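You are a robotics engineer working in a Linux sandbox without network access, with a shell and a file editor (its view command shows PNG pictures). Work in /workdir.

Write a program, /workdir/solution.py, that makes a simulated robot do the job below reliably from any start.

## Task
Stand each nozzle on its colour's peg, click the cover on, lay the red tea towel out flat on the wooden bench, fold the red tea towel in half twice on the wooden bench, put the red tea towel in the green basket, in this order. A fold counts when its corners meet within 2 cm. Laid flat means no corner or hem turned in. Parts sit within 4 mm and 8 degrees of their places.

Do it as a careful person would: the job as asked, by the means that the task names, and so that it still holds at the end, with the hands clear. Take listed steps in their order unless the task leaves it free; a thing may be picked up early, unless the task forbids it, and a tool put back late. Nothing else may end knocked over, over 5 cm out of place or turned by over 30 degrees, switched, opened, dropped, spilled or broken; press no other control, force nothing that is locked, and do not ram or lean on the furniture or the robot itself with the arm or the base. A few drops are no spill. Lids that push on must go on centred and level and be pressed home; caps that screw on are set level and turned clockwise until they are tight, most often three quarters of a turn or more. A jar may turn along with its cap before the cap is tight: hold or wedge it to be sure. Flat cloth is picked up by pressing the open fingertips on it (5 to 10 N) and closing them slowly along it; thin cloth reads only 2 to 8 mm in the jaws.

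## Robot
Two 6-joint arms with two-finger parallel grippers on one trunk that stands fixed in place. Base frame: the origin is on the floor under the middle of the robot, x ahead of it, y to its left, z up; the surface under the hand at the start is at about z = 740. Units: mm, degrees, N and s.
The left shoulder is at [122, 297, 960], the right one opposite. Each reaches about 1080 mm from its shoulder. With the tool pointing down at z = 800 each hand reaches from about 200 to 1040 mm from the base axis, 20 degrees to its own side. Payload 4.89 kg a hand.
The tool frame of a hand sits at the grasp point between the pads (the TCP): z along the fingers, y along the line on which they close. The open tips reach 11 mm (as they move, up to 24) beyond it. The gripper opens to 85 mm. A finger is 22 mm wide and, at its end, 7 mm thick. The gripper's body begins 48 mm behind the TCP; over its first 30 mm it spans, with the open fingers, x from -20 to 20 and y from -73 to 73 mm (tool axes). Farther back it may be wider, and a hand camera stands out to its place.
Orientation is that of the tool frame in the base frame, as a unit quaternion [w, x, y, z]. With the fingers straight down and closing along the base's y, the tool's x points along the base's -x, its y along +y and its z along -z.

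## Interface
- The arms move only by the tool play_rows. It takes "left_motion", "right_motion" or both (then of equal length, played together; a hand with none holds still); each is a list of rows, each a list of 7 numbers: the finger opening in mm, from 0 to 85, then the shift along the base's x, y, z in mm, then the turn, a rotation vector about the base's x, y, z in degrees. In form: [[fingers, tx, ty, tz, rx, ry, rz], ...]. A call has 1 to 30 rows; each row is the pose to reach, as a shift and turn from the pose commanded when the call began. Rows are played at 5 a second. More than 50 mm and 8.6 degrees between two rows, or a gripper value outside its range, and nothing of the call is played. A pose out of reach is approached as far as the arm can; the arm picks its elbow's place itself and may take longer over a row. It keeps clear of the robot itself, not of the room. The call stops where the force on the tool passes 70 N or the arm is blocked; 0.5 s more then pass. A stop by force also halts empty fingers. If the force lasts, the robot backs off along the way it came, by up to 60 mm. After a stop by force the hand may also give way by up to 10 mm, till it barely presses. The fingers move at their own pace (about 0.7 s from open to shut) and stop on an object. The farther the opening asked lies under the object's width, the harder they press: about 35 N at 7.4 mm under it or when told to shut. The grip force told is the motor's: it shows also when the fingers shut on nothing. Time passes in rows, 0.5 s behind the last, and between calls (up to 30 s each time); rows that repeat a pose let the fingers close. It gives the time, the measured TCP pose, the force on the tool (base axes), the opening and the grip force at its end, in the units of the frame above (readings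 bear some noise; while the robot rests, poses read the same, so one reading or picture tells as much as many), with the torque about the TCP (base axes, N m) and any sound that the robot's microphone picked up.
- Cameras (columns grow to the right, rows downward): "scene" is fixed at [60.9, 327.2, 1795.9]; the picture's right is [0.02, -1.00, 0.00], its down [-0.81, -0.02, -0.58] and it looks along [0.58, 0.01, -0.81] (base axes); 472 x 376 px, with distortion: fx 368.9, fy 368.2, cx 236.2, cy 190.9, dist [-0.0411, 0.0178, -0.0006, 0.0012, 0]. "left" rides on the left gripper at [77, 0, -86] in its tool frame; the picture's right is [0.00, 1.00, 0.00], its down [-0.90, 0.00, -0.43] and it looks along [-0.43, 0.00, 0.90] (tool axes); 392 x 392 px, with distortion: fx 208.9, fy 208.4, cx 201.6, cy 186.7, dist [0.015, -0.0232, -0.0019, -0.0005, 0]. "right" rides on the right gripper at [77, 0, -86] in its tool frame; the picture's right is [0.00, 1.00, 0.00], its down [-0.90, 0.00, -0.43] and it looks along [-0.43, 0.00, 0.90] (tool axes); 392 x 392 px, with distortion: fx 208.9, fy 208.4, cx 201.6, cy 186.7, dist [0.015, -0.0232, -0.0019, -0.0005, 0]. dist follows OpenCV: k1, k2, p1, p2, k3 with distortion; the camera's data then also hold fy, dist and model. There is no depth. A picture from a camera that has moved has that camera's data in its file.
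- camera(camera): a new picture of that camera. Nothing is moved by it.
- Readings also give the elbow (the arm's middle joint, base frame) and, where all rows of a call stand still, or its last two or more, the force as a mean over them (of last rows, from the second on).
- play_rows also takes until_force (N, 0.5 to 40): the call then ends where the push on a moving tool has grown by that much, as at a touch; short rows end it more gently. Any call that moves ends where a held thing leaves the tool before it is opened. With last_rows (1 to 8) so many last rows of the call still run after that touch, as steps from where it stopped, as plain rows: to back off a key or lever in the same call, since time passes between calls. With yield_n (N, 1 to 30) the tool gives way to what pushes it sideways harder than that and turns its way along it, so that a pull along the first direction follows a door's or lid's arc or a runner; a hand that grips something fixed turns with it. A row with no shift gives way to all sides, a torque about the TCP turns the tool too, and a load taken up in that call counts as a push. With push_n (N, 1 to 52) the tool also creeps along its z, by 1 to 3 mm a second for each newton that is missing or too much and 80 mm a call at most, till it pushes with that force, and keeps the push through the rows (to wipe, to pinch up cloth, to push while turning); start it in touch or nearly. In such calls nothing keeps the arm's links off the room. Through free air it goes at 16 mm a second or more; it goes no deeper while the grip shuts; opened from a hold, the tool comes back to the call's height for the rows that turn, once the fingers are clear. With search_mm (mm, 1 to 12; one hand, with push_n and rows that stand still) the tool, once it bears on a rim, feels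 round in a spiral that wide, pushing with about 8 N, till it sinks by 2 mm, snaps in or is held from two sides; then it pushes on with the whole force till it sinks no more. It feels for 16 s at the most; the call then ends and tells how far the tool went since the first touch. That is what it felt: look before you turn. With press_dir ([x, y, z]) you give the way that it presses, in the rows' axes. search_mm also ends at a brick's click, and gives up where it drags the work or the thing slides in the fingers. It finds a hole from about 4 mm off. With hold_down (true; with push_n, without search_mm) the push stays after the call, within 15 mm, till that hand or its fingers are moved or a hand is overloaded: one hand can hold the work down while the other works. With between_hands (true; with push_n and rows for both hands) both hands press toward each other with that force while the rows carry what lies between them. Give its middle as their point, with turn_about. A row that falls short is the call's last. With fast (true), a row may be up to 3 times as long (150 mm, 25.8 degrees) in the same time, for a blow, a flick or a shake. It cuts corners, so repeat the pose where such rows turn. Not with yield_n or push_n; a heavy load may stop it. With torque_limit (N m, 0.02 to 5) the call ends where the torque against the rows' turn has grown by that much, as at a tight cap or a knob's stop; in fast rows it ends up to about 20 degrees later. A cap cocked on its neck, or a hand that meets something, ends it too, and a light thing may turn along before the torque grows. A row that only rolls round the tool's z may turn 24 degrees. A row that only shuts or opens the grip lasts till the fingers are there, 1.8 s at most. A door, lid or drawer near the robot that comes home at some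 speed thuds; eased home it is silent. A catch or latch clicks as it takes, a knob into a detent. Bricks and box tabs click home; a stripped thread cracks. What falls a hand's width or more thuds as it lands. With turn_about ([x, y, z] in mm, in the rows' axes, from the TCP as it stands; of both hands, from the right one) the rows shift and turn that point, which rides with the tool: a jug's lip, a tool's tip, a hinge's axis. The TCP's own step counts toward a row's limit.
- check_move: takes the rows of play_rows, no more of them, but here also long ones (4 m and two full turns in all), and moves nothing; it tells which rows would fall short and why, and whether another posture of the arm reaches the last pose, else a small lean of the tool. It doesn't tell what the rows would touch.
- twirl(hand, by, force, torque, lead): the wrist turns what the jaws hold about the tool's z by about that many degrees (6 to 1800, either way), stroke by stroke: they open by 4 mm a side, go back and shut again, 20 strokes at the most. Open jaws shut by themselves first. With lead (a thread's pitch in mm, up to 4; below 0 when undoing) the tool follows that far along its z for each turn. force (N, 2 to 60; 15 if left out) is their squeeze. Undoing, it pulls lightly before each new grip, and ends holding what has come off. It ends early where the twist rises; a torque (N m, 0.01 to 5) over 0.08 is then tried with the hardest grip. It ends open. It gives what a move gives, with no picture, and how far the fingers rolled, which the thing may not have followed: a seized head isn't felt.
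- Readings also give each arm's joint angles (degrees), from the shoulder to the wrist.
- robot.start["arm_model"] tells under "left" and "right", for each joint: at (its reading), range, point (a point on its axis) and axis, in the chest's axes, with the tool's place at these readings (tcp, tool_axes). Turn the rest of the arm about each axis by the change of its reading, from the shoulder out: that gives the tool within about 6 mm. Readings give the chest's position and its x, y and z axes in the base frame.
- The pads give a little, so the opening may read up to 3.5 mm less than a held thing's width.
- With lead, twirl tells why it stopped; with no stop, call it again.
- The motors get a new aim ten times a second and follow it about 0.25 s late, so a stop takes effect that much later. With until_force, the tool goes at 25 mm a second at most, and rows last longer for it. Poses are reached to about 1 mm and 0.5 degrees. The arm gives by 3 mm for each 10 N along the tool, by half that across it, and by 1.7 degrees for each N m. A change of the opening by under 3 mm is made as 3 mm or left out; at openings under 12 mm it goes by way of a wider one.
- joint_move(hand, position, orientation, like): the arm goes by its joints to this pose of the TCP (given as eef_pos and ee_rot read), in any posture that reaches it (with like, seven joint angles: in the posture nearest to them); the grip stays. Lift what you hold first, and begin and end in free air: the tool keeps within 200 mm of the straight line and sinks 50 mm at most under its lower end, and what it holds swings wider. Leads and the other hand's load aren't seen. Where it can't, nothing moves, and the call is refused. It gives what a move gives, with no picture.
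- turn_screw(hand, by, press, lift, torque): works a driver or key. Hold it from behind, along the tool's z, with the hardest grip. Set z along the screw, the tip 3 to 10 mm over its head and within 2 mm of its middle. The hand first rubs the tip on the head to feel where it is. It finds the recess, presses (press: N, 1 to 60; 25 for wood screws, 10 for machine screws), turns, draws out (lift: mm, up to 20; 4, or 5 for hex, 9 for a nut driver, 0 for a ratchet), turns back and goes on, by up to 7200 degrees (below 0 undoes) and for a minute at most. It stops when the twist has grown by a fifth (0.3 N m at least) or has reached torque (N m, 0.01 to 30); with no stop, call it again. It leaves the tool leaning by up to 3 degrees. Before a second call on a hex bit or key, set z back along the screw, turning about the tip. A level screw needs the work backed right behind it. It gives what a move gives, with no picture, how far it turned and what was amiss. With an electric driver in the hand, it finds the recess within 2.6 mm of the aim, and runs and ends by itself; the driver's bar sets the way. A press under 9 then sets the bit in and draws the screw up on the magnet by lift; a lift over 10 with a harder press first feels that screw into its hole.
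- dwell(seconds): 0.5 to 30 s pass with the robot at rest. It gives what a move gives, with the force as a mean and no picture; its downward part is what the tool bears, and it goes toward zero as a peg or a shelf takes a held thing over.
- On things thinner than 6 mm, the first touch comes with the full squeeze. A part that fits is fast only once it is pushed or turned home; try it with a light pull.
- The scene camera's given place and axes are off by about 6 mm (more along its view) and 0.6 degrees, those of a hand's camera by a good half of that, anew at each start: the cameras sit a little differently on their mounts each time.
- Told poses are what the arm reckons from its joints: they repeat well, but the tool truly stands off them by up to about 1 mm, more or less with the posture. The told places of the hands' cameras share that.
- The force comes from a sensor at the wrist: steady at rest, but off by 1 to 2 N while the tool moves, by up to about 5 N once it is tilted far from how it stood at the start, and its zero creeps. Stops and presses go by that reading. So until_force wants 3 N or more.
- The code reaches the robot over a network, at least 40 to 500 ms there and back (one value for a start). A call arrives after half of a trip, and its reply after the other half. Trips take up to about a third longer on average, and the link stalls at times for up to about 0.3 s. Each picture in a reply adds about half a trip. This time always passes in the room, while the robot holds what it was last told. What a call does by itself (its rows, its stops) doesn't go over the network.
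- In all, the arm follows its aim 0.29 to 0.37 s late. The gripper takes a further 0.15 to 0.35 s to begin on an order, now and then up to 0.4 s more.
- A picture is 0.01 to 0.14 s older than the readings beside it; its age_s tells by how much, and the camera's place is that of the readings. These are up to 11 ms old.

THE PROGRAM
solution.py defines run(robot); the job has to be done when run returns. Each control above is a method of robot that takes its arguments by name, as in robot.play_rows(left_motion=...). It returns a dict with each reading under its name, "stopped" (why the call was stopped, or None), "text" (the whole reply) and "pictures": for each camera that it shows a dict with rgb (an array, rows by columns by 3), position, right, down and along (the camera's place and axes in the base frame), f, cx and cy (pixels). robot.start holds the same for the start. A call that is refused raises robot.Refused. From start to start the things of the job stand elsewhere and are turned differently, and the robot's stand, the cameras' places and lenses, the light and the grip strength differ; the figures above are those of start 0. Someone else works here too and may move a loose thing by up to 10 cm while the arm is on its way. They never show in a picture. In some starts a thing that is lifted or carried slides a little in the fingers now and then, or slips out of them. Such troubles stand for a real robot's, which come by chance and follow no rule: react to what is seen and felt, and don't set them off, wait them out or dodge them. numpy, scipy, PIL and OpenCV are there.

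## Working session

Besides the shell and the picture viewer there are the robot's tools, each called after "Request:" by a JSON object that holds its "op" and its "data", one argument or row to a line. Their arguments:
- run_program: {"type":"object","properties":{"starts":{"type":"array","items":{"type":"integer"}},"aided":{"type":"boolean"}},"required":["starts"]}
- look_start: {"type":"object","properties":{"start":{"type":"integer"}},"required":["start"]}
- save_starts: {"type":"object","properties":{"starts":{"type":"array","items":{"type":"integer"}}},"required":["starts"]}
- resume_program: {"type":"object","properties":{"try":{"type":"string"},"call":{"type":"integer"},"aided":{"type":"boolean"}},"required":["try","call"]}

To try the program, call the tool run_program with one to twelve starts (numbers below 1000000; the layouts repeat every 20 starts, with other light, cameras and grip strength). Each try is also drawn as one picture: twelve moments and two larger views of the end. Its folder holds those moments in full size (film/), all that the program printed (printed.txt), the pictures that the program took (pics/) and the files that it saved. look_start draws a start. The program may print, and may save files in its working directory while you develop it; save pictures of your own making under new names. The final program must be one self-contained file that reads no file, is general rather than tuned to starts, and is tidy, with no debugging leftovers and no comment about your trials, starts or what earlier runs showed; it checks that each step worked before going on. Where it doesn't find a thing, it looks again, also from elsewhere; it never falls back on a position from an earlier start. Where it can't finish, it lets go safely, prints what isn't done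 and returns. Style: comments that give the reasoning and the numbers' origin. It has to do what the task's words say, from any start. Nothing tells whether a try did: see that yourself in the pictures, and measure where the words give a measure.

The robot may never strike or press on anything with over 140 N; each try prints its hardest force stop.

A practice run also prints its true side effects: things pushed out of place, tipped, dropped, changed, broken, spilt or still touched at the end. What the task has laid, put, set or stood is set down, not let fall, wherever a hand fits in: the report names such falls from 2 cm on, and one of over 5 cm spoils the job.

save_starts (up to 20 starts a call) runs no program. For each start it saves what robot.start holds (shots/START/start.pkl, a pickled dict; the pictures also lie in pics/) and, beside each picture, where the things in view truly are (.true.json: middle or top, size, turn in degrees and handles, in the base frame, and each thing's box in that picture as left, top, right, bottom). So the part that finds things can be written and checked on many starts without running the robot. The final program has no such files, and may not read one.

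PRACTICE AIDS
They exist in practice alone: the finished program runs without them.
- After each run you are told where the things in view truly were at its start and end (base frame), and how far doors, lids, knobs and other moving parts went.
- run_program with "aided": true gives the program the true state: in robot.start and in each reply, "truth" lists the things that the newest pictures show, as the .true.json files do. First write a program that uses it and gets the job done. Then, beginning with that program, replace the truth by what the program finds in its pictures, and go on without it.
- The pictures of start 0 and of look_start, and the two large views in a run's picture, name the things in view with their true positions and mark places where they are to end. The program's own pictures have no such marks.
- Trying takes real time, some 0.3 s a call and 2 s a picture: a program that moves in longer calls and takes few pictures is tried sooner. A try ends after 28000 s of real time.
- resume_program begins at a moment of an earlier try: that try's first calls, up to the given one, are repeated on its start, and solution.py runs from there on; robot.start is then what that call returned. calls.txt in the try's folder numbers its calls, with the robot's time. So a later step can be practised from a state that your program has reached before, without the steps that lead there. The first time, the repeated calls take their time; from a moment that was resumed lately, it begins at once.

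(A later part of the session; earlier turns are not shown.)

```bash
cd /workdir; wc -l src/*.py dev/*; cat src/p0_head.py
```

```text
   236 src/p0_head.py
   405 src/p1_case.py
   209 src/p2_see.py
   307 src/p3_towel.py
   213 src/p4_fold.py
   115 dev/base.py
     7 dev/calls.py
    20 dev/cam.py
    13 dev/e1.py
    15 dev/e2.py
    11 dev/e3.py
    16 dev/e4.py
    17 dev/e5.py
    12 dev/e6.py
    26 dev/e7.py
    17 dev/e8.py
    21 dev/edge.py
   165 dev/f0.py
     7 dev/f1.py
     6 dev/f10.py
    15 dev/f2.py
     7 dev/f3.py
     9 dev/f4.py
     5 dev/f5.py
    15 dev/f6.py
    12 dev/f7.py
     7 dev/f8.py
    10 dev/f9.py
    18 dev/from.py
     2 dev/ft.sh
    24 dev/g1.py
    86 dev/g2.py
    40 dev/g3.py
    46 dev/g4.py
    25 dev/g5.py
    19 dev/g6.py
    43 dev/g7.py
     6 dev/g8.py
    20 dev/grid.py
    89 dev/hook.py
    28 dev/kin.py
     1 dev/last.sh
    27 dev/layouts.py
    11 dev/lib.py
     1 dev/mk.sh
     1 dev/mkf.sh
    14 dev/mont.py
    12 dev/off.py
   276 dev/old_p3.py
   111 dev/old_p4.py
    15 dev/pics.py
     5 dev/q.py
     5 dev/r1.py
    35 dev/r2.py
    17 dev/rows.py
    11 dev/rs.py
    13 dev/show.py
     9 dev/snaps.py
     8 dev/sum.py
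     8 dev/t1.py
    18 dev/t2.py
    11 dev/t3.py
    11 dev/t4.py
    19 dev/tab.py
    11 dev/tab2.py
    44 dev/tv.py
     1 dev/v2.sh
     1 dev/vr.sh
    22 dev/zoom.py
  3082 total
"""Stand six nozzles on their pegs, click the cover on, spread a tea towel, fold it twice, put it in its basket.

Units are mm, degrees and N in the robot's base frame.  The left hand does all the work, as the right one does not
reach the free part of the bench.  Every place comes from the left hand's camera; the constants below are sizes of
the robot and of the parts.
"""
import itertools

import cv2
import numpy as np
from scipy import ndimage
from scipy.optimize import least_squares
from scipy.spatial.transform import Rotation

BENCH = 740.0            # height of the work top, from the robot's description
SHOULDER = 960.0         # height of the shoulders
CAMERA_AHEAD = 77.0      # the hand camera stands this far out along the tool's x
UP = np.array([0.0, 0.0, 1.0])


class Failed(Exception):
    """A step of the job could not be done."""


# ---------------------------------------------------------------------------------------------------- geometry

def unit(vector):
    vector = np.asarray(vector, float)
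    return vector / max(np.linalg.norm(vector), 1e-9)


def distance(p, q):
    return np.linalg.norm(np.asarray(p, float) - q, axis=-1)


def heading(vector):
    return float(np.degrees(np.arctan2(vector[1], vector[0])))


def direction(degrees):
    return np.stack([np.cos(np.radians(degrees)), np.sin(np.radians(degrees))], axis=-1)


def left_of(vector):
    return np.array([-vector[1], vector[0]])


def wrap(degrees, period=360.0):
    return (degrees + period / 2) % period - period / 2


def at(xy, z):
    """Points of the plane lifted to the height z."""
    xy = np.asarray(xy, float)
    return np.concatenate([xy, np.full(xy.shape[:-1] + (1,), float(z))], axis=-1)


def circle(xy, z, radius, count=36):
    return at(np.asarray(xy) + radius * direction(np.arange(count) * 360 / count), z)


def turned(axis, degrees):
    return Rotation.from_rotvec(unit(axis) * degrees, degrees=True).as_matrix()


def downward(yaw, lean=0.0):
    """Fingers down, closing across the heading `yaw`, with the camera behind; `lean` tips them along it."""
    return turned(UP, yaw) @ turned([0, 1, 0], -lean) @ np.diag([-1.0, 1.0, -1.0])


def sideways(yaw, pitch, skew=0.0, roll=0.0):
    """A hand whose jaws lie in the plane of a cloth that runs away along `yaw` and `pitch` degrees downward.

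    `skew` turns the fingers to the left within that plane.  The camera is on the right, or with a roll of -180
    on the left.
    """
    across = at(direction(yaw + 90), 0)
    return turned(across, pitch) @ turned(UP, skew) @ turned(across, -90) @ downward(yaw + 90) @ turned(UP, roll)


def tip_reach(gap):
    """How far the fingertips lie beyond the TCP: they swing on 57 mm links, from 11 mm open to 24 mm shut."""
    return np.sqrt(57.0 ** 2 - (gap / 2 - 6) ** 2) - 33.0


# --------------------------------------------------------------------------------------------------------- arm

class Arm:
    """One arm, moved by absolute poses."""

    def __init__(self, robot, hand):
        self.robot, self.hand = robot, hand
        self.axis = np.array(robot.start["arm_model"][hand]["point"][0][:2])
        self.mount = np.zeros(6)      # shift and turn of the camera off its told place, in its own axes
        self.asked_gap = 85.0
        self._read(robot.start)

    def _read(self, reply):
        self.reply = reply
        self.position = np.array(reply[self.hand + "_eef_pos"], float)
        w, x, y, z = reply[self.hand + "_ee_rot"]
        self.axes = Rotation.from_quat([x, y, z, w]).as_matrix()
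        self.force = np.array(reply[self.hand + "_force"], float)
        self.gap = reply[self.hand + "_finger_gap"]
        # Rows count from the commanded pose, which under load lies beyond the measured one by the arm's give:
        # 0.3 mm/N along the tool and half that across.  Readings under 2.5 N may be the sensor's drift.
        self.commanded = self.position.copy()
        if np.linalg.norm(self.force) > 2.5:
            self.commanded -= self.axes @ (self.axes.T @ self.force * [0.15, 0.15, 0.3])

    def _motion(self, poses):
        return {self.hand + "_motion": [[float(gap), *map(float, position - self.commanded),
                                         *map(float, Rotation.from_matrix(axes @ self.axes.T).as_rotvec(degrees=True))]
                                        for gap, position, axes in poses]}

    def can_go(self, *waypoints):
        """Whether the robot finds these poses within its reach and clear of its own body."""
        reply = self.robot.check_move(**self._motion([(self.asked_gap, *pose) for pose in waypoints]))
        return "fall short" not in reply["text"]

    def play(self, poses, **options):
        """Play (gap, position, axes) rows.  Returns why the call was stopped, or None."""
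        for first in range(0, len(poses), 30):
            part = poses[first:first + 30]
            self._read(self.robot.play_rows(**self._motion(part), **options))
            self.asked_gap = part[-1][0]
            if self.reply["stopped"]:
                return self.reply["stopped"]
        return None

    def move(self, *waypoints, gap=None, step=45.0, rest=1, **options):
        """Go through (position, axes) waypoints on straight lines; axes of None keep the orientation."""
        gap = self.asked_gap if gap is None else gap
        position, axes, poses = self.commanded, self.axes, []
        for goal, goal_axes in waypoints:
            goal, goal_axes = np.asarray(goal, float), axes if goal_axes is None else goal_axes
            turn = Rotation.from_matrix(goal_axes @ axes.T).as_rotvec(degrees=True)
            # A row may take 50 mm and 8.6 degrees.
            count = max(1, int(np.ceil(max(distance(goal, position) / step, np.linalg.norm(turn) / 7.5))))
            poses += [(gap, position + (goal - position) * share,
                       Rotation.from_rotvec(turn * share, degrees=True).as_matrix() @ axes)
                      for share in np.arange(1, count + 1) / count]
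            position, axes = goal, goal_axes
        return self.play(poses + [(gap, position, axes)] * rest, **options)

    def go(self, *waypoints, **options):
        """Move through free air.  Returns False if what the hand held has slipped out, which ends the move."""
        stopped = self.move(*waypoints, **options)
        if stopped and "left the tool" not in stopped:
            raise Failed(f"the arm was stopped on its way ({stopped})")
        return not stopped

    def travel(self, goal, axes, height, gap=None):
        """Rise to `height`, cross over and come down on the goal."""
        start, goal = self.commanded, np.asarray(goal, float)
        route = [(at(start[:2], height), None)] if start[2] < height - 3 else []
        # The wrist cannot turn through the heading that points back at the arm's base, so a long turn is split.
        before = wrap(heading(self.axes[:, 1]) - 90 - self.outward(start))
        after = wrap(heading(axes[:, 1]) - 90 - self.outward(goal))
        over = at(goal[:2], max(height, goal[2]))
        if abs(after - before) > 140:
            middle = (at(start[:2], max(height, start[2])) + over) / 2
            route.append((middle, downward(self.outward(middle) + (before + after) / 2)))
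        route.append((over, axes))
        if goal[2] < height - 0.5:
            route.append((goal, axes))
        if not self.go(*route, gap=gap):
            self.go(*route[-2:], gap=gap)

    def grip(self, gap):
        """Set the fingers and return the opening they come to."""
        self.play([(gap, self.commanded, self.axes)] * 3)
        return self.gap

    def outward(self, xy):
        """Heading of the arm's plane when the hand is at xy; the wrist stands 133 mm to the side of that plane."""
        offset = np.asarray(xy)[:2] - self.axis
        return heading(offset) + np.degrees(np.arcsin(min(133 / np.linalg.norm(offset), 1)))

    def reaches(self, position, axes):
        """Whether the pose can be reached with the elbow still a little bent; the lengths are the arm model's."""
        wrist = position - 242 * axes[:, 2] - at(self.axis, SHOULDER)
        ahead = at(direction(self.outward(wrist[:2] + self.axis)), 0)
        forearm_end = wrist - 100 * unit(np.cross(axes[:, 2], np.cross(UP, ahead)))
        return np.hypot(forearm_end @ ahead, forearm_end[2]) < 810

    def easy_yaw(self, xy, yaw):
        """Of the two headings that close the fingers on the same line, the one nearer the wrist's middle."""
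        return self.outward(xy) + wrap(yaw - self.outward(xy), 180)

    def look(self):
        return View(self.robot.camera(camera=self.hand)["pictures"][self.hand], self.mount)

    def look_down_on(self, xy, z, yaw=None, gap=None, height=860.0):
        """Take a picture with the camera straight above xy and the TCP at the height z."""
        yaw = self.outward(xy) if yaw is None else yaw
        self.travel(at(xy + CAMERA_AHEAD * direction(yaw), z), downward(yaw), min(height, z), gap)
        return self.look()


# ------------------------------------------------------------------------------------------------------ camera

class View:
    """A picture of a hand camera, with the camera's place corrected by `mount`."""

    def __init__(self, picture, mount):
        self.picture, self.rgb = picture, picture["rgb"]
        told = np.array([picture["right"], picture["down"], picture["along"]], float)
        self.axes = Rotation.from_rotvec(mount[3:], degrees=True).as_matrix() @ told
        self.position = np.array(picture["position"], float) + mount[:3] @ told
        self.lens = np.array([[picture["f"], 0, picture["cx"]], [0, picture["fy"], picture["cy"]], [0, 0, 1]])
        self.distortion = np.array(picture["dist"], float)

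    def pixels(self, points):
        local = (np.asarray(points, float) - self.position) @ self.axes.T
        depth = np.maximum(local[..., 2], 1.0)
        x, y = local[..., 0] / depth, local[..., 1] / depth
        k1, k2, p1, p2, k3 = self.distortion
        r2 = np.minimum(x * x + y * y, 2.2)    # beyond the picture's corners the polynomial would fold back
        radial = 1 + r2 * (k1 + r2 * (k2 + r2 * k3))
        u = x * radial + 2 * p1 * x * y + p2 * (r2 + 2 * x * x)
        v = y * radial + 2 * p2 * x * y + p1 * (r2 + 2 * y * y)
        return np.stack([u, v], axis=-1) * self.lens.diagonal()[:2] + self.lens[:2, 2]

    def on_plane(self, pixel, z):
        x, y = cv2.undistortPoints(np.array([[pixel]], float), self.lens, self.distortion).ravel()
        ray = np.array([x, y, 1.0]) @ self.axes
        return (self.position + ray * (z - self.position[2]) / min(ray[2], -0.05))[:2]

    def sample(self, image, points):
        """Values of an image of this view at a grid of points in the room."""
        where = self.pixels(points).astype(np.float32)
        return cv2.remap(image, where[..., 0], where[..., 1], cv2.INTER_LINEAR)

    def hsv(self):
        return cv2.cvtColor(cv2.GaussianBlur(self.rgb.astype(np.float32) / 255, (0, 0), 0.8), cv2.COLOR_RGB2HSV)
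```

```bash
cd /workdir; cat src/p2_see.py
```

```text
# ------------------------------------------------------------------------------------ seeing bench and towel

# Sizes measured in pictures: the flat towel, and the rim of the basket with its height.
WIDTH, LENGTH = 292.0, 431.0
BASKET_SIZE, BASKET_HEIGHT = np.array([241.0, 308.0]), 38.0
CLOTH = BENCH + 2.0
OVERVIEW = BENCH + 365.0       # from here the camera sees 130 mm behind it, 400 mm to each side and far ahead

# The corners of a rectangle in the zone's axes: front near, front far, rear far, rear near.
CORNERS = np.array([(-1.0, -1.0), (1.0, -1.0), (1.0, 1.0), (-1.0, 1.0)])


def disc(radius):
    return cv2.getStructuringElement(cv2.MORPH_ELLIPSE, (2 * radius + 1, 2 * radius + 1))


def opened(mask, radius):
    return cv2.morphologyEx(mask.astype(np.uint8), cv2.MORPH_OPEN, disc(radius)) > 0


def closed(mask, radius):
    return cv2.morphologyEx(mask.astype(np.uint8), cv2.MORPH_CLOSE, disc(radius)) > 0


def grown(mask, radius):
    return cv2.dilate(mask.astype(np.uint8), disc(radius)) > 0


def largest_patch(mask):
    labels, count = ndimage.label(mask)
    return ndimage.binary_fill_holes(labels == 1 + np.argmax(np.bincount(labels.ravel())[1:])) if count else mask


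class Zone:
    """Axes on the bench.  The first runs along the front edge, away from the robot; the second leads inward."""

    FIRST, SHAPE = np.array([-330, -120]), (900, 720)      # the part that plans show, at 1 mm a pixel
    LOOKOUT = np.array([-90.0, 215.0])                     # where the camera stands to see all of the flat towel

    def __init__(self, origin, inward, tray=-300.0):
        self.origin, self.inward, self.along = np.asarray(origin, float), inward, inward + 90
        self.tray = tray                                   # how far along the edge the tray reaches
        self.axes = direction(np.array([self.along, self.inward]))
        self.grid = self.to_base(self.FIRST + np.moveaxis(np.indices(self.SHAPE), 0, -1))

    @classmethod
    def seen_from(cls, xy, yaw):
        """Stand-in axes for a camera at xy with this heading, while the bench's edge is not known."""
        return cls(xy - cls.LOOKOUT @ direction(np.array([yaw, yaw - 90])), yaw - 90)

    def to_base(self, local):
        return self.origin + np.asarray(local, float) @ self.axes

    def to_local(self, xy):
        return (np.asarray(xy, float)[..., :2] - self.origin) @ self.axes.T

    def points(self, mask):
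        return np.argwhere(mask) + self.FIRST.astype(float)

    def pick(self, image, local, order=1):
        """Values of a plan's image at points of the zone."""
        where = np.moveaxis(np.atleast_2d(local) - self.FIRST, -1, 0)
        return ndimage.map_coordinates(image, where, order=order).reshape(np.shape(local)[:-1])


class Plan:
    """A view redrawn from above and sorted by colour ratios, which shade does not change.

    Against the wood, log(red / green) is 0.7 higher on the towel's checks and 0.5 lower on the basket, and
    log(green / blue) is some 0.2 lower all over the towel and on the floor.
    """

    def __init__(self, view, zone, z=CLOTH):
        self.view, self.zone = view, zone
        self.rgb = view.sample(view.rgb, at(zone.grid, z))
        self.seen = ~grown(~self.rgb.any(axis=2), 4)
        self.light = np.log(cv2.GaussianBlur(self.rgb.astype(np.float32), (0, 0), 1.3) + 6)
        red, yellow = self.light[..., 0] - self.light[..., 1], self.light[..., 1] - self.light[..., 2]
        red -= np.median(red[self.seen])
        yellow -= np.percentile(yellow[self.seen & (np.abs(red) < 0.15)], 75)
        # Bench and floor, without what is coloured and without the black fingers.
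        green = self.light[..., 1]
        self.plain = self.seen & ~grown((np.abs(red) > 0.25) | (green < np.median(green[self.seen]) - 0.7), 8)
        self.green = largest_patch(opened(self.seen & (red < -0.3), 3))
        # The pink stripes count only next to the checks, and a blurred edge only up to half its height.
        pink = red - yellow
        checks = largest_patch(closed(opened(self.seen & (pink > 0.5) & (red > 0.2), 1), 11))
        stripes = (red > 0.07) & (pink > 0.26) & (pink > 0.5 * cv2.dilate(pink, disc(3))) & grown(checks, 18)
        self.cloth = largest_patch(closed(checks | opened(stripes, 1), 9))


def box_round(points):
    """Centre, lengthwise direction (leading inward), length and width of the least rectangle round points."""
    centre, (first, second), angle = cv2.minAreaRect(np.asarray(points, np.float32))
    lengthwise = direction(angle if first > second else angle + 90)
    return np.array(centre), lengthwise * (1 if lengthwise[1] > 0 else -1), max(first, second), min(first, second)


class Towel:
    """The towel's outline in the zone's axes."""

    def __init__(self, plan, least=0.08):
        self.plan, self.zone = plan, plan.zone
        self.share = plan.cloth.sum() / (WIDTH * LENGTH)
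        if self.share < least:
            raise Failed("the towel was not found")
        self.depth = cv2.distanceTransform(plan.cloth.astype(np.uint8), cv2.DIST_L2, 5)
        self.outline = self.zone.points(plan.cloth & (self.depth < 1.5))
        self.centre, self.lengthwise, self.length, self.width = box_round(self.outline)
        self.crosswise = -left_of(self.lengthwise)
        self.corners = np.array([self.corner(signs) for signs in CORNERS])

    def inside(self, local):
        """How far points lie inside the outline."""
        return self.zone.pick(self.depth, local, order=0)

    def tip(self, way):
        return self.outline[np.argmax(self.outline @ way)]

    def side(self, sign, start, stop):
        """A line through the near (-1) or far (1) side of the outline between two distances from the edge.

        Returns the point at which it meets the edge, and its direction, leading inward.
        """
        rows = [row for row in np.arange(int(start), stop, 3) if (self.outline[:, 1] == row).any()]
        if len(rows) < 8:
            raise Failed("the towel does not lie as expected")
        slope, offset = np.polyfit(rows, [sign * (sign * self.outline[self.outline[:, 1] == row, 0]).max() for row in rows], 1)
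        return np.array([offset, 0.0]), unit([slope, 1])

    def corner(self, signs):
        """The outermost point toward a corner of the box, without the mask's rounding and the picture's blur."""
        ways = signs[:, None] * np.array([self.crosswise, self.lengthwise])
        reach = self.outline @ ways.T
        near = distance(reach, reach[np.argmax(reach.sum(axis=1))]) < 12
        return (reach[near].max(axis=0) - [0.5, 2]) @ ways


def front_edge(plans, around, case, robot):
    """A point on the bench's edge near `around` and the heading into the bench, both in the base frame.

    Of the lines that part the case from the robot, it is the strongest one that two plans show in the same place.
    Joints and shadows on the floor lie lower, so they shift from one plan to the other.
    """
    zone = plans[0].zone
    near = plans[0].plain & plans[1].plain & (distance(zone.grid, around) < 330)
    near[1::2] = near[:, 1::2] = False
    first, second = [np.stack(np.gradient(cv2.GaussianBlur(plan.light, (0, 0), 2), axis=(0, 1)), axis=-1)[near] @ zone.axes
                     for plan in plans]
    cells, offsets, best = zone.grid[near] - around, np.arange(-330.0, 331, 2), (0.0, 0.0, 0.0)
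    for inward in range(360):
        way = direction(inward)
        parts = ((robot - around) @ way < offsets - 80) & (offsets < (case - around) @ way - 80)
        if parts.any():
            # The edge changes the log of the light by 0.02 to 0.05 a millimetre, the grain by a tenth of that.
            shared = np.minimum((first @ way * (second @ way)).sum(axis=1) / 0.03 ** 2, 1)
            rows = np.round((cells @ way + 330) / 2).astype(int)
            score = parts * np.bincount(rows, shared, 331) / (np.bincount(rows, minlength=331) + 40)
            best = max(best, (score.max(), offsets[np.argmax(score)], inward))
    score, offset, inward = best
    trace("edge", score, offset, inward)
    if score < 0.15:
        raise Failed("the bench's edge was not found")
    return refine_edge(plans[0], around + offset * direction(inward), inward)


def refine_edge(plan, point, inward):
    """Fit a rough edge to the steepest change of colour, station by station."""
    stations, steps = np.arange(-200.0, 201, 5), np.arange(-14.0, 14.1, 0.5)
    for _ in range(2):
        across, along = direction(inward), direction(inward + 90)
        places = plan.zone.to_local(point + steps[None, :, None] * across + stations[:, None, None] * along)
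        change = np.linalg.norm([ndimage.gaussian_filter(plan.zone.pick(channel, places), (1, 3), order=(0, 1))
                                 for channel in np.moveaxis(plan.light, -1, 0)], axis=0)
        free = plan.zone.pick(plan.plain.astype(float), places).min(axis=1) > 0.5
        good = free & (change.max(axis=1) > 0.005)
        if good.sum() < 20:
            raise Failed("the bench's edge was not found")
        found = steps[change.argmax(axis=1)][good]
        shift, slope = least_squares(lambda line: line[0] + line[1] * stations[good] - found, [0, 0], loss="cauchy").x
        point, inward = point + shift * across, inward - np.degrees(np.arctan(slope))
    return point, inward


def tray_side(plan, case):
    """How far along the edge the tray reaches.  The wood's grain runs that way, so only the rim draws a line."""
    places = np.stack(np.meshgrid(np.arange(case[0], case[0] + 190), case[1] + np.arange(-200.0, 40, 2)), axis=-1)
    slope = np.abs(ndimage.gaussian_filter1d(plan.zone.pick(plan.light[..., 1], places), 1.5, axis=1, order=1))
    free = plan.zone.pick((plan.seen & ~grown(plan.cloth | ~plan.seen, 12)).astype(float), places) > 0.5
    lines = np.flatnonzero(((slope > 0.025) & free).sum(axis=0) > 0.6 * len(places))
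    return case[0] + max(lines[-1] if len(lines) else 0, CASE_RADIUS + 10)


class Basket:
    """The basket's rim in the zone's axes, from a view that looks at it along the front edge."""

    def __init__(self, view, zone):
        green = Plan(view, zone, BENCH + BASKET_HEIGHT).green
        if green.sum() < 0.8 * BASKET_SIZE.prod():
            raise Failed("the basket was not found")
        centre, self.lengthwise, length, width = box_round(zone.points(green))
        self.crosswise = -left_of(self.lengthwise)
        self.size = width, length
        # The outside of the near wall widens the green patch, so the far side is the one to go by.
        self.centre = centre + self.crosswise * (width - BASKET_SIZE[0]) / 2
        # Its corners are rounded to 25 mm.
        self.near = self.centre[0] - 25 - (BASKET_SIZE / 2 - 25) @ np.abs([self.crosswise[0], self.lengthwise[0]])
```

```bash
cd /workdir; cat src/p3_towel.py
```

```text
# ----------------------------------------------------------------------------------------- handling the towel

OVERHANG = 19.0       # a hem this far over the bench's edge only sags; from 28 mm on it hangs down
PINCH_GAP = 40.0
TIP_ROOM = 2.0        # kept between the fingertips and the edge
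LEVEL = 15.0          # pitch of a hand that takes a hem from the front
CLOTH_GAP = 0.8       # empty jaws read 0, one layer from 1.2 mm
TRAY_ROOM = 30.0      # kept free between towel and tray, since the first fold pushes the towel that far


class Bench:
    """The arm at work on the free stretch of bench between the tray and the basket.  Places are in the zone's axes."""

    def __init__(self, arm, case):
        self.arm = arm
        self.zone = self.find_edge(case.centre)
        self.case = self.zone.to_local(case.centre)

    # Looking

    def find_edge(self, case):
        """Find the towel, and from it the bench's edge and the tray's side.  Returns axes with their origin there."""
        arm = self.arm
        for place in sorted(search_places(arm), key=lambda xy: -distance(xy, arm.axis)):
            try:
                towel = Towel(self.plan_from(Zone.seen_from(place, arm.outward(place))))
                centre = towel.zone.to_base(towel.centre)
                # The edge lies somewhere between the robot and the towel.
                zones = [Zone.seen_from(centre - back * unit(centre - arm.axis), arm.outward(centre)) for back in (170, 260)]
                plans = [Plan(self.plan_from(zone).view, zones[0]) for zone in zones]
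                point, inward = front_edge(plans, centre, case, arm.axis)
                zone = Zone(point, inward)
                zone = Zone(zone.to_base([zone.to_local(case)[0] + 235, 0]), inward)
                plan = self.plan_from(zone)
                zone = Zone(*refine_edge(plan, zone.origin, inward))
                return Zone(zone.origin, zone.inward, tray_side(plan, plan.zone.to_local(case)))
            except Failed:
                continue
        raise Failed("the towel and the bench's edge were not found")

    def plan_from(self, zone):
        view = self.arm.look_down_on(zone.to_base(zone.LOOKOUT), OVERVIEW, zone.along, gap=85, height=OVERVIEW)
        return Plan(view, zone)

    def towel(self):
        view = self.arm.look_down_on(self.zone.to_base(Zone.LOOKOUT), OVERVIEW, self.zone.along, 85, CLEAR + 60)
        return Towel(Plan(view, self.zone))

    def basket(self):
        """The basket lies beyond the arm's reach with the fingers down, so the camera is tipped toward it."""
        for stand in ([50, 210], [90, 130], [20, 290]):
            self.arm.travel(at(self.zone.to_base(stand), OVERVIEW), downward(self.zone.along, 22), CLEAR + 60, gap=85)
            try:
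                return Basket(self.arm.look(), self.zone)
            except Failed:
                continue
        raise Failed("the basket was not found")

    def make_room(self):
        """Push the basket aside if need be, and centre the axes on the towel's place.  Returns the push to be undone."""
        basket = self.basket()
        middle = self.zone.tray + TRAY_ROOM + WIDTH / 2
        push = middle + WIDTH / 2 + 12 - basket.near
        trace("room", self.zone.tray, basket.near, push)
        if push > 3:
            self.shift_basket(basket, push)
        self.zone = Zone(self.zone.to_base([middle, 0]), self.zone.inward, self.zone.tray - middle)
        self.case -= [middle, 0]
        return push if push > 3 else 0

    def shift_basket(self, basket, by):
        """Slide the basket along the edge with the fingertips pressed on its floor."""
        spot = basket.centre - 55 * basket.crosswise - 30 * basket.lengthwise
        self.slide(spot, spot + [by, 0], basket.crosswise, force=10, height=14)
        return self.basket()

    # Working from above

    def upright(self, spots, facing, either=True):
        """Heading and lean for a hand that faces this way of the zone (or the opposite) and reaches all the spots."""
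        arm, places = self.arm, self.zone.to_base(spots)
        farthest = places[np.argmax(distance(places, arm.axis))]
        yaw, outward = arm.easy_yaw(farthest, heading(facing @ self.zone.axes)), arm.outward(farthest)
        # The arm reaches 900 mm with the fingers down, and some 100 mm more with them leaning outward.
        lean = np.interp(distance(farthest, arm.axis), [880, 925, 970, 1010], [0, 12, 24, 35])
        if lean:
            # Both tips touch only if the hand leans along its own heading, which must then be near the arm's.
            off = np.clip(yaw - outward, lean - 60, 60 - lean)
            return outward + off, min(lean / np.cos(np.radians(off)), 38)
        # The camera hangs barely higher than the cover's knob.
        cameras = places - CAMERA_AHEAD * direction(yaw)
        if distance(self.zone.to_local(cameras), self.case).min() < 60:
            yaw = outward + np.clip(wrap(yaw + 180 - outward), -150, 150)
        return yaw, 0.0

    def touching(self, spot, height, axes, gap=0.0):
        """The pose in which the lowest edge of the fingertips (22 mm wide) is this high over the spot."""
        tips = at(self.zone.to_base(spot), BENCH + height + 11 * abs(axes[2, 0]))
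        return tips - tip_reach(gap) * axes[:, 2], axes

    def press(self, rows, force):
        """Play rows while pressing down.  What the sensor reads in free air, most of all with a leaning hand, is added."""
        self.arm.play(rows, push_n=float(force + np.clip(self.arm.force[2], -2, 5)), press_dir=[0, 0, -1])

    def slide(self, spot, goal, facing, turn=0.0, gap=85.0, force=5, height=7):
        """Press the fingertips on a spot and slide it to the goal; the cloth holds to them and slips on the wood.

        `turn` counts from the zone's first axis toward its second.
        """
        arm, spot, goal = self.arm, np.asarray(spot, float), np.asarray(goal, float)
        yaw, lean = self.upright([spot, goal], facing)
        if abs(turn) > 90:
            yaw = arm.outward(self.zone.to_base(spot)) + wrap(yaw - turn / 2 - arm.outward(self.zone.to_base(spot)), 180) + turn / 2
        arm.travel(*self.touching(spot, height, downward(yaw, lean), gap), CLEAR + 20, gap)
        count = int(np.clip(max(distance(spot, goal) / 10, abs(turn) / 7) + 1, 2, 26))
        shares = [0] * 3 + list(np.linspace(0, 1, count + 1))
        rows = [(gap, *self.touching(spot + (goal - spot) * share, height, downward(yaw - turn * share, lean), gap))
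                for share in shares]
        zero = arm.force[2]
        self.press(rows, force)
        trace("slide", spot, goal, turn, lean, arm.reply["stopped"], zero, arm.force, arm.position - rows[-1][1])
        arm.go((arm.commanded + 45 * UP, None), rest=0)

    def spot_toward(self, towel, way, gap, facing):
        """The spot farthest along `way` at which both fingertips land on the towel, on the bench and off the case."""
        spots = self.zone.points(towel.plan.cloth)[::3]
        tips = spots[:, None] + np.outer([-1, 1], left_of(facing)) * (gap / 2 + 4)
        good = (towel.inside(tips).min(axis=1) > 6) & (towel.inside(spots) > 11) & (tips[..., 1].min(axis=1) > 12)
        good &= (distance(spots, self.case) > 115) & (distance(self.zone.to_base(spots), self.arm.axis) < 1010)
        if not good.any():
            raise Failed("the towel lies out of reach")
        return spots[good][np.argmax(spots[good] @ way)]

    def pull(self, spot, goal, facing, lift=15):
        """Pinch the cloth up at a spot and draw it low over the bench to the goal.  Returns whether it came along."""
        arm = self.arm
        axes = downward(*self.upright([spot], facing))
        arm.travel(*self.touching(spot, 8, axes, PINCH_GAP), CLEAR + 20, PINCH_GAP)
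        gaps = [PINCH_GAP] * 4 + list(np.arange(PINCH_GAP - 7, 4, -7)) + [0] * 3
        self.press([(gap, arm.commanded, axes) for gap in gaps], 7)
        arm.go(self.touching(spot, lift, axes), rest=0)
        held = arm.gap > CLOTH_GAP
        if held:
            axes = downward(*self.upright([goal], direction(self.zone.along - (heading(axes[:, 1]) - 90))))
            held = arm.go(self.touching(goal, lift, axes), self.touching(goal, 5, axes), step=25, rest=0)
        trace("pull", spot, goal, held, arm.gap)
        here, axes = arm.commanded, arm.axes
        arm.play([(PINCH_GAP - 8, here + rise * UP, axes) for rise in (0, 0, 0, 0, 15, 40, 80)])
        return held

    def draw_side(self, start, goal):
        """Slide the side that runs anticlockwise from one corner to the next onto a new place, leading the rest."""
        def spot(ends):
            return ends.mean(axis=0) + 45 * left_of(unit(ends[1] - ends[0]))
        turn = wrap(heading(goal[1] - goal[0]) - heading(start[1] - start[0]))
        self.slide(spot(start), spot(goal), left_of(unit(start[1] - start[0])), np.clip(turn, -30, 30))

    def draw_in(self, towel, middle):
        """Bring a towel wholly onto the bench, led by its rear hem, since cloth cannot be pushed far."""
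        for _ in range(3):
            if towel.corners[:2, 1].min() > 0:
                break
            half = distance(*towel.corners[2:]) / 2
            rear = towel.corners[2:, 1].mean() - towel.corners[:2, 1].min() + 22
            self.draw_side(towel.corners[2:], np.array([[middle + half, rear], [middle - half, rear]]))
            towel = self.towel()
        return towel

    def overhang(self, towel, middle, overhang=OVERHANG):
        """Slide the towel until its front hem stands out evenly over the edge, with its middle at this place.

        Returns the towel and its front corners.  These sag and seem too short, so they are told from the rear ones.
        """
        towel = self.draw_in(towel, middle)
        front, half = towel.corners[:2], distance(*towel.corners[:2]) / 2
        sides = distance(front, towel.corners[:1:-1])
        goal = np.array([[middle - half, -overhang], [middle + half, -overhang]])
        for _ in range(3):
            # The first 3 mm of a slide only take up slack.
            self.draw_side(front, goal - [0, 3])
            towel = self.towel()
            front = np.column_stack([towel.corners[:2, 0], towel.corners[:1:-1, 1] - sides])
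            if front[:, 1].max() < 5 - overhang:
                break
        trace("front", front.ravel(), sides)
        return towel, front

    # Working from the front

    def tips(self, spot, height, pitch, yaw=0.0, skew=0.0, roll=0.0):
        """The pose with the shut fingertips this high over a spot, pointing inward and `pitch` degrees down."""
        axes = sideways(self.zone.inward + yaw, pitch, skew, roll)
        return at(self.zone.to_base(spot), BENCH + height) - tip_reach(0) * axes[:, 2], axes

    def steep(self, spot, height, yaw):
        """The same with the fingers as near upright as the arm's reach allows."""
        poses = [self.tips(spot, height, pitch, yaw) for pitch in range(90, 59, -3)]
        return next((pose for pose in poses if self.arm.reaches(*pose)), poses[-1])

    def way_to_front(self, along, roll=0.0):
        """From above to a level hand in front of the bench; the wrist rolls on the way."""
        return [self.tips((along, -60), 200, 90), self.tips((along, -60), 140, 55, roll=roll / 2),
                self.tips((along, -70), 60, LEVEL, roll=roll)]

    def easy_skew(self, along, skew):
        """The skew nearest to the wanted one at which the wrist keeps 15 mm to spare from the robot's body."""
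        for skew in np.arange(skew, -20, -4):
            if self.arm.can_go(*self.way_to_front(along), *[self.tips((along - 15, b), 0, LEVEL, 0, skew) for b in (-60, 10)]):
                break
        return skew

    def take_hem(self, along, skew=0.0, roll=0.0, scoop=False):
        """Take the overhanging hem by its faces, with the fingertips just off the edge.

        Returns where the tips are.  If they shut on nothing the hand goes back up and None is returned.
        """
        arm, spot = self.arm, np.array([along, -TIP_ROOM - 11 * abs(np.sin(np.radians(skew)))])
        arm.go(*self.way_to_front(along, roll), gap=60, rest=0)
        arm.go(*[self.tips(spot - [0, back], 0, LEVEL, 0, skew, roll) for back in (65, 0)], step=20)
        if scoop:
            # The lower finger first lifts the droop out of the hem, or its corner would snap downward in the grip.
            rows = [(45, 0), (40, 0), (40, 0)] + [(40, rise) for rise in (6, 12, 18, 24, 24)]
            rows += [(gap, 8 + max(gap / 2 - 4, 0)) for gap in (34, 28, 22, 16, 10, 0, 0, 0)]
        else:
            rows = [(gap, 0) for gap in (45, 30, 20, 10, 0, 0, 0)]
        arm.play([(gap, *self.tips(spot, height, LEVEL, 0, skew, roll)) for gap, height in rows])
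        trace("hem", along, arm.gap, arm.force)
        if arm.gap > CLOTH_GAP:
            return spot
        self.let_go(40, roll)
        return None

    def let_go(self, gap=14.0, roll=0.0):
        """Open a little, draw the fingers straight back off the hem and return to the upright hand."""
        arm = self.arm
        arm.grip(gap)
        back = arm.commanded - 50 * unit(arm.axes[:, 2] * [1, 1, 0]) + 3 * UP
        arm.go((back, None), step=15, rest=0)
        arm.go(*self.way_to_front(self.zone.to_local(back)[0], roll)[::-1], rest=0)


# ----------------------------------------------------------------------------------------------- laying it flat

FLAT = [0, LENGTH / 2 + 12] + CORNERS * [WIDTH / 2, LENGTH / 2]      # where the corners are to lie


def worst_corner(towel):
    """How far a corner lies from that of the whole rectangle."""
    whole = towel.centre + CORNERS * [WIDTH / 2, LENGTH / 2] @ np.array([towel.crosswise, towel.lengthwise])
    return distance(towel.corners, whole).max()


def missing(towel):
    """By how much the shortest hem falls short.  Even a narrow hem that is rolled under takes 10 mm off its neighbour."""
    return (np.tile([WIDTH, LENGTH], 2) - distance(towel.corners, np.roll(towel.corners, -1, axis=0))).max()


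def is_flat(towel):
    trace("flat?", towel.share * 100, worst_corner(towel), missing(towel))
    return towel.share > 0.975 and worst_corner(towel) < 15 and missing(towel) < 7 and towel.corners[:, 1].min() > -3


def spread(bench, towel, overhangs):
    """Pull each corner outward.  The front ones go over the edge, where what is tucked under falls open."""
    for index, signs in enumerate(CORNERS):
        goal = FLAT[index] - 19 * signs - [0, overhangs[index] + 31 if index < 2 else 32]
        way = unit(signs)
        if index < 2:
            # A pinch can miss, so it is tried with the fingers closing along the diagonal and along each hem.
            for facing in (way, np.array([0.0, 1.0]), np.array([1.0, 0.0])):
                held = bench.pull(bench.spot_toward(towel, way, PINCH_GAP, facing), goal, facing)
                towel = bench.towel()
                if held:
                    break
        elif distance(*towel.corners[2:]) < WIDTH - 10:
            bench.slide(bench.spot_toward(towel, way, 0, way), goal, direction(60), gap=0)
            towel = bench.towel()
    return towel


def smooth(bench, towel):
    """Draw out the side that lags most behind its place.  Sliding frees the wrinkles that friction holds."""
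    sides = [[index, (index + 1) % 4] for index in range(4)]
    lags = [(towel.corners[side] - FLAT[side]).mean(axis=0) @ left_of(unit(FLAT[side[1]] - FLAT[side[0]]))
            for side in sides]
    side = sides[np.argmax(lags)]
    trace("lags", np.array(lags))
    bench.draw_side(towel.corners[side], FLAT[side] - 6 * left_of(unit(FLAT[side[1]] - FLAT[side[0]])))
    return bench.towel()


def lay_flat(bench):
    """Pull the corners out and smooth the towel, until the whole rectangle shows."""
    towel = bench.towel()
    for attempt in range(5):
        if attempt or towel.share < 0.9:
            towel = spread(bench, towel, (70, 70) if attempt else (25, 65))
        for count in range(7):
            if is_flat(towel):
                return towel
            # Sliding does not bring out a corner that is turned in; another round over the edge does.
            if towel.share < 0.7 or count > 1 and worst_corner(towel) > 24:
                break
            towel = smooth(bench, towel)
    raise Failed("the towel could not be laid flat")
```

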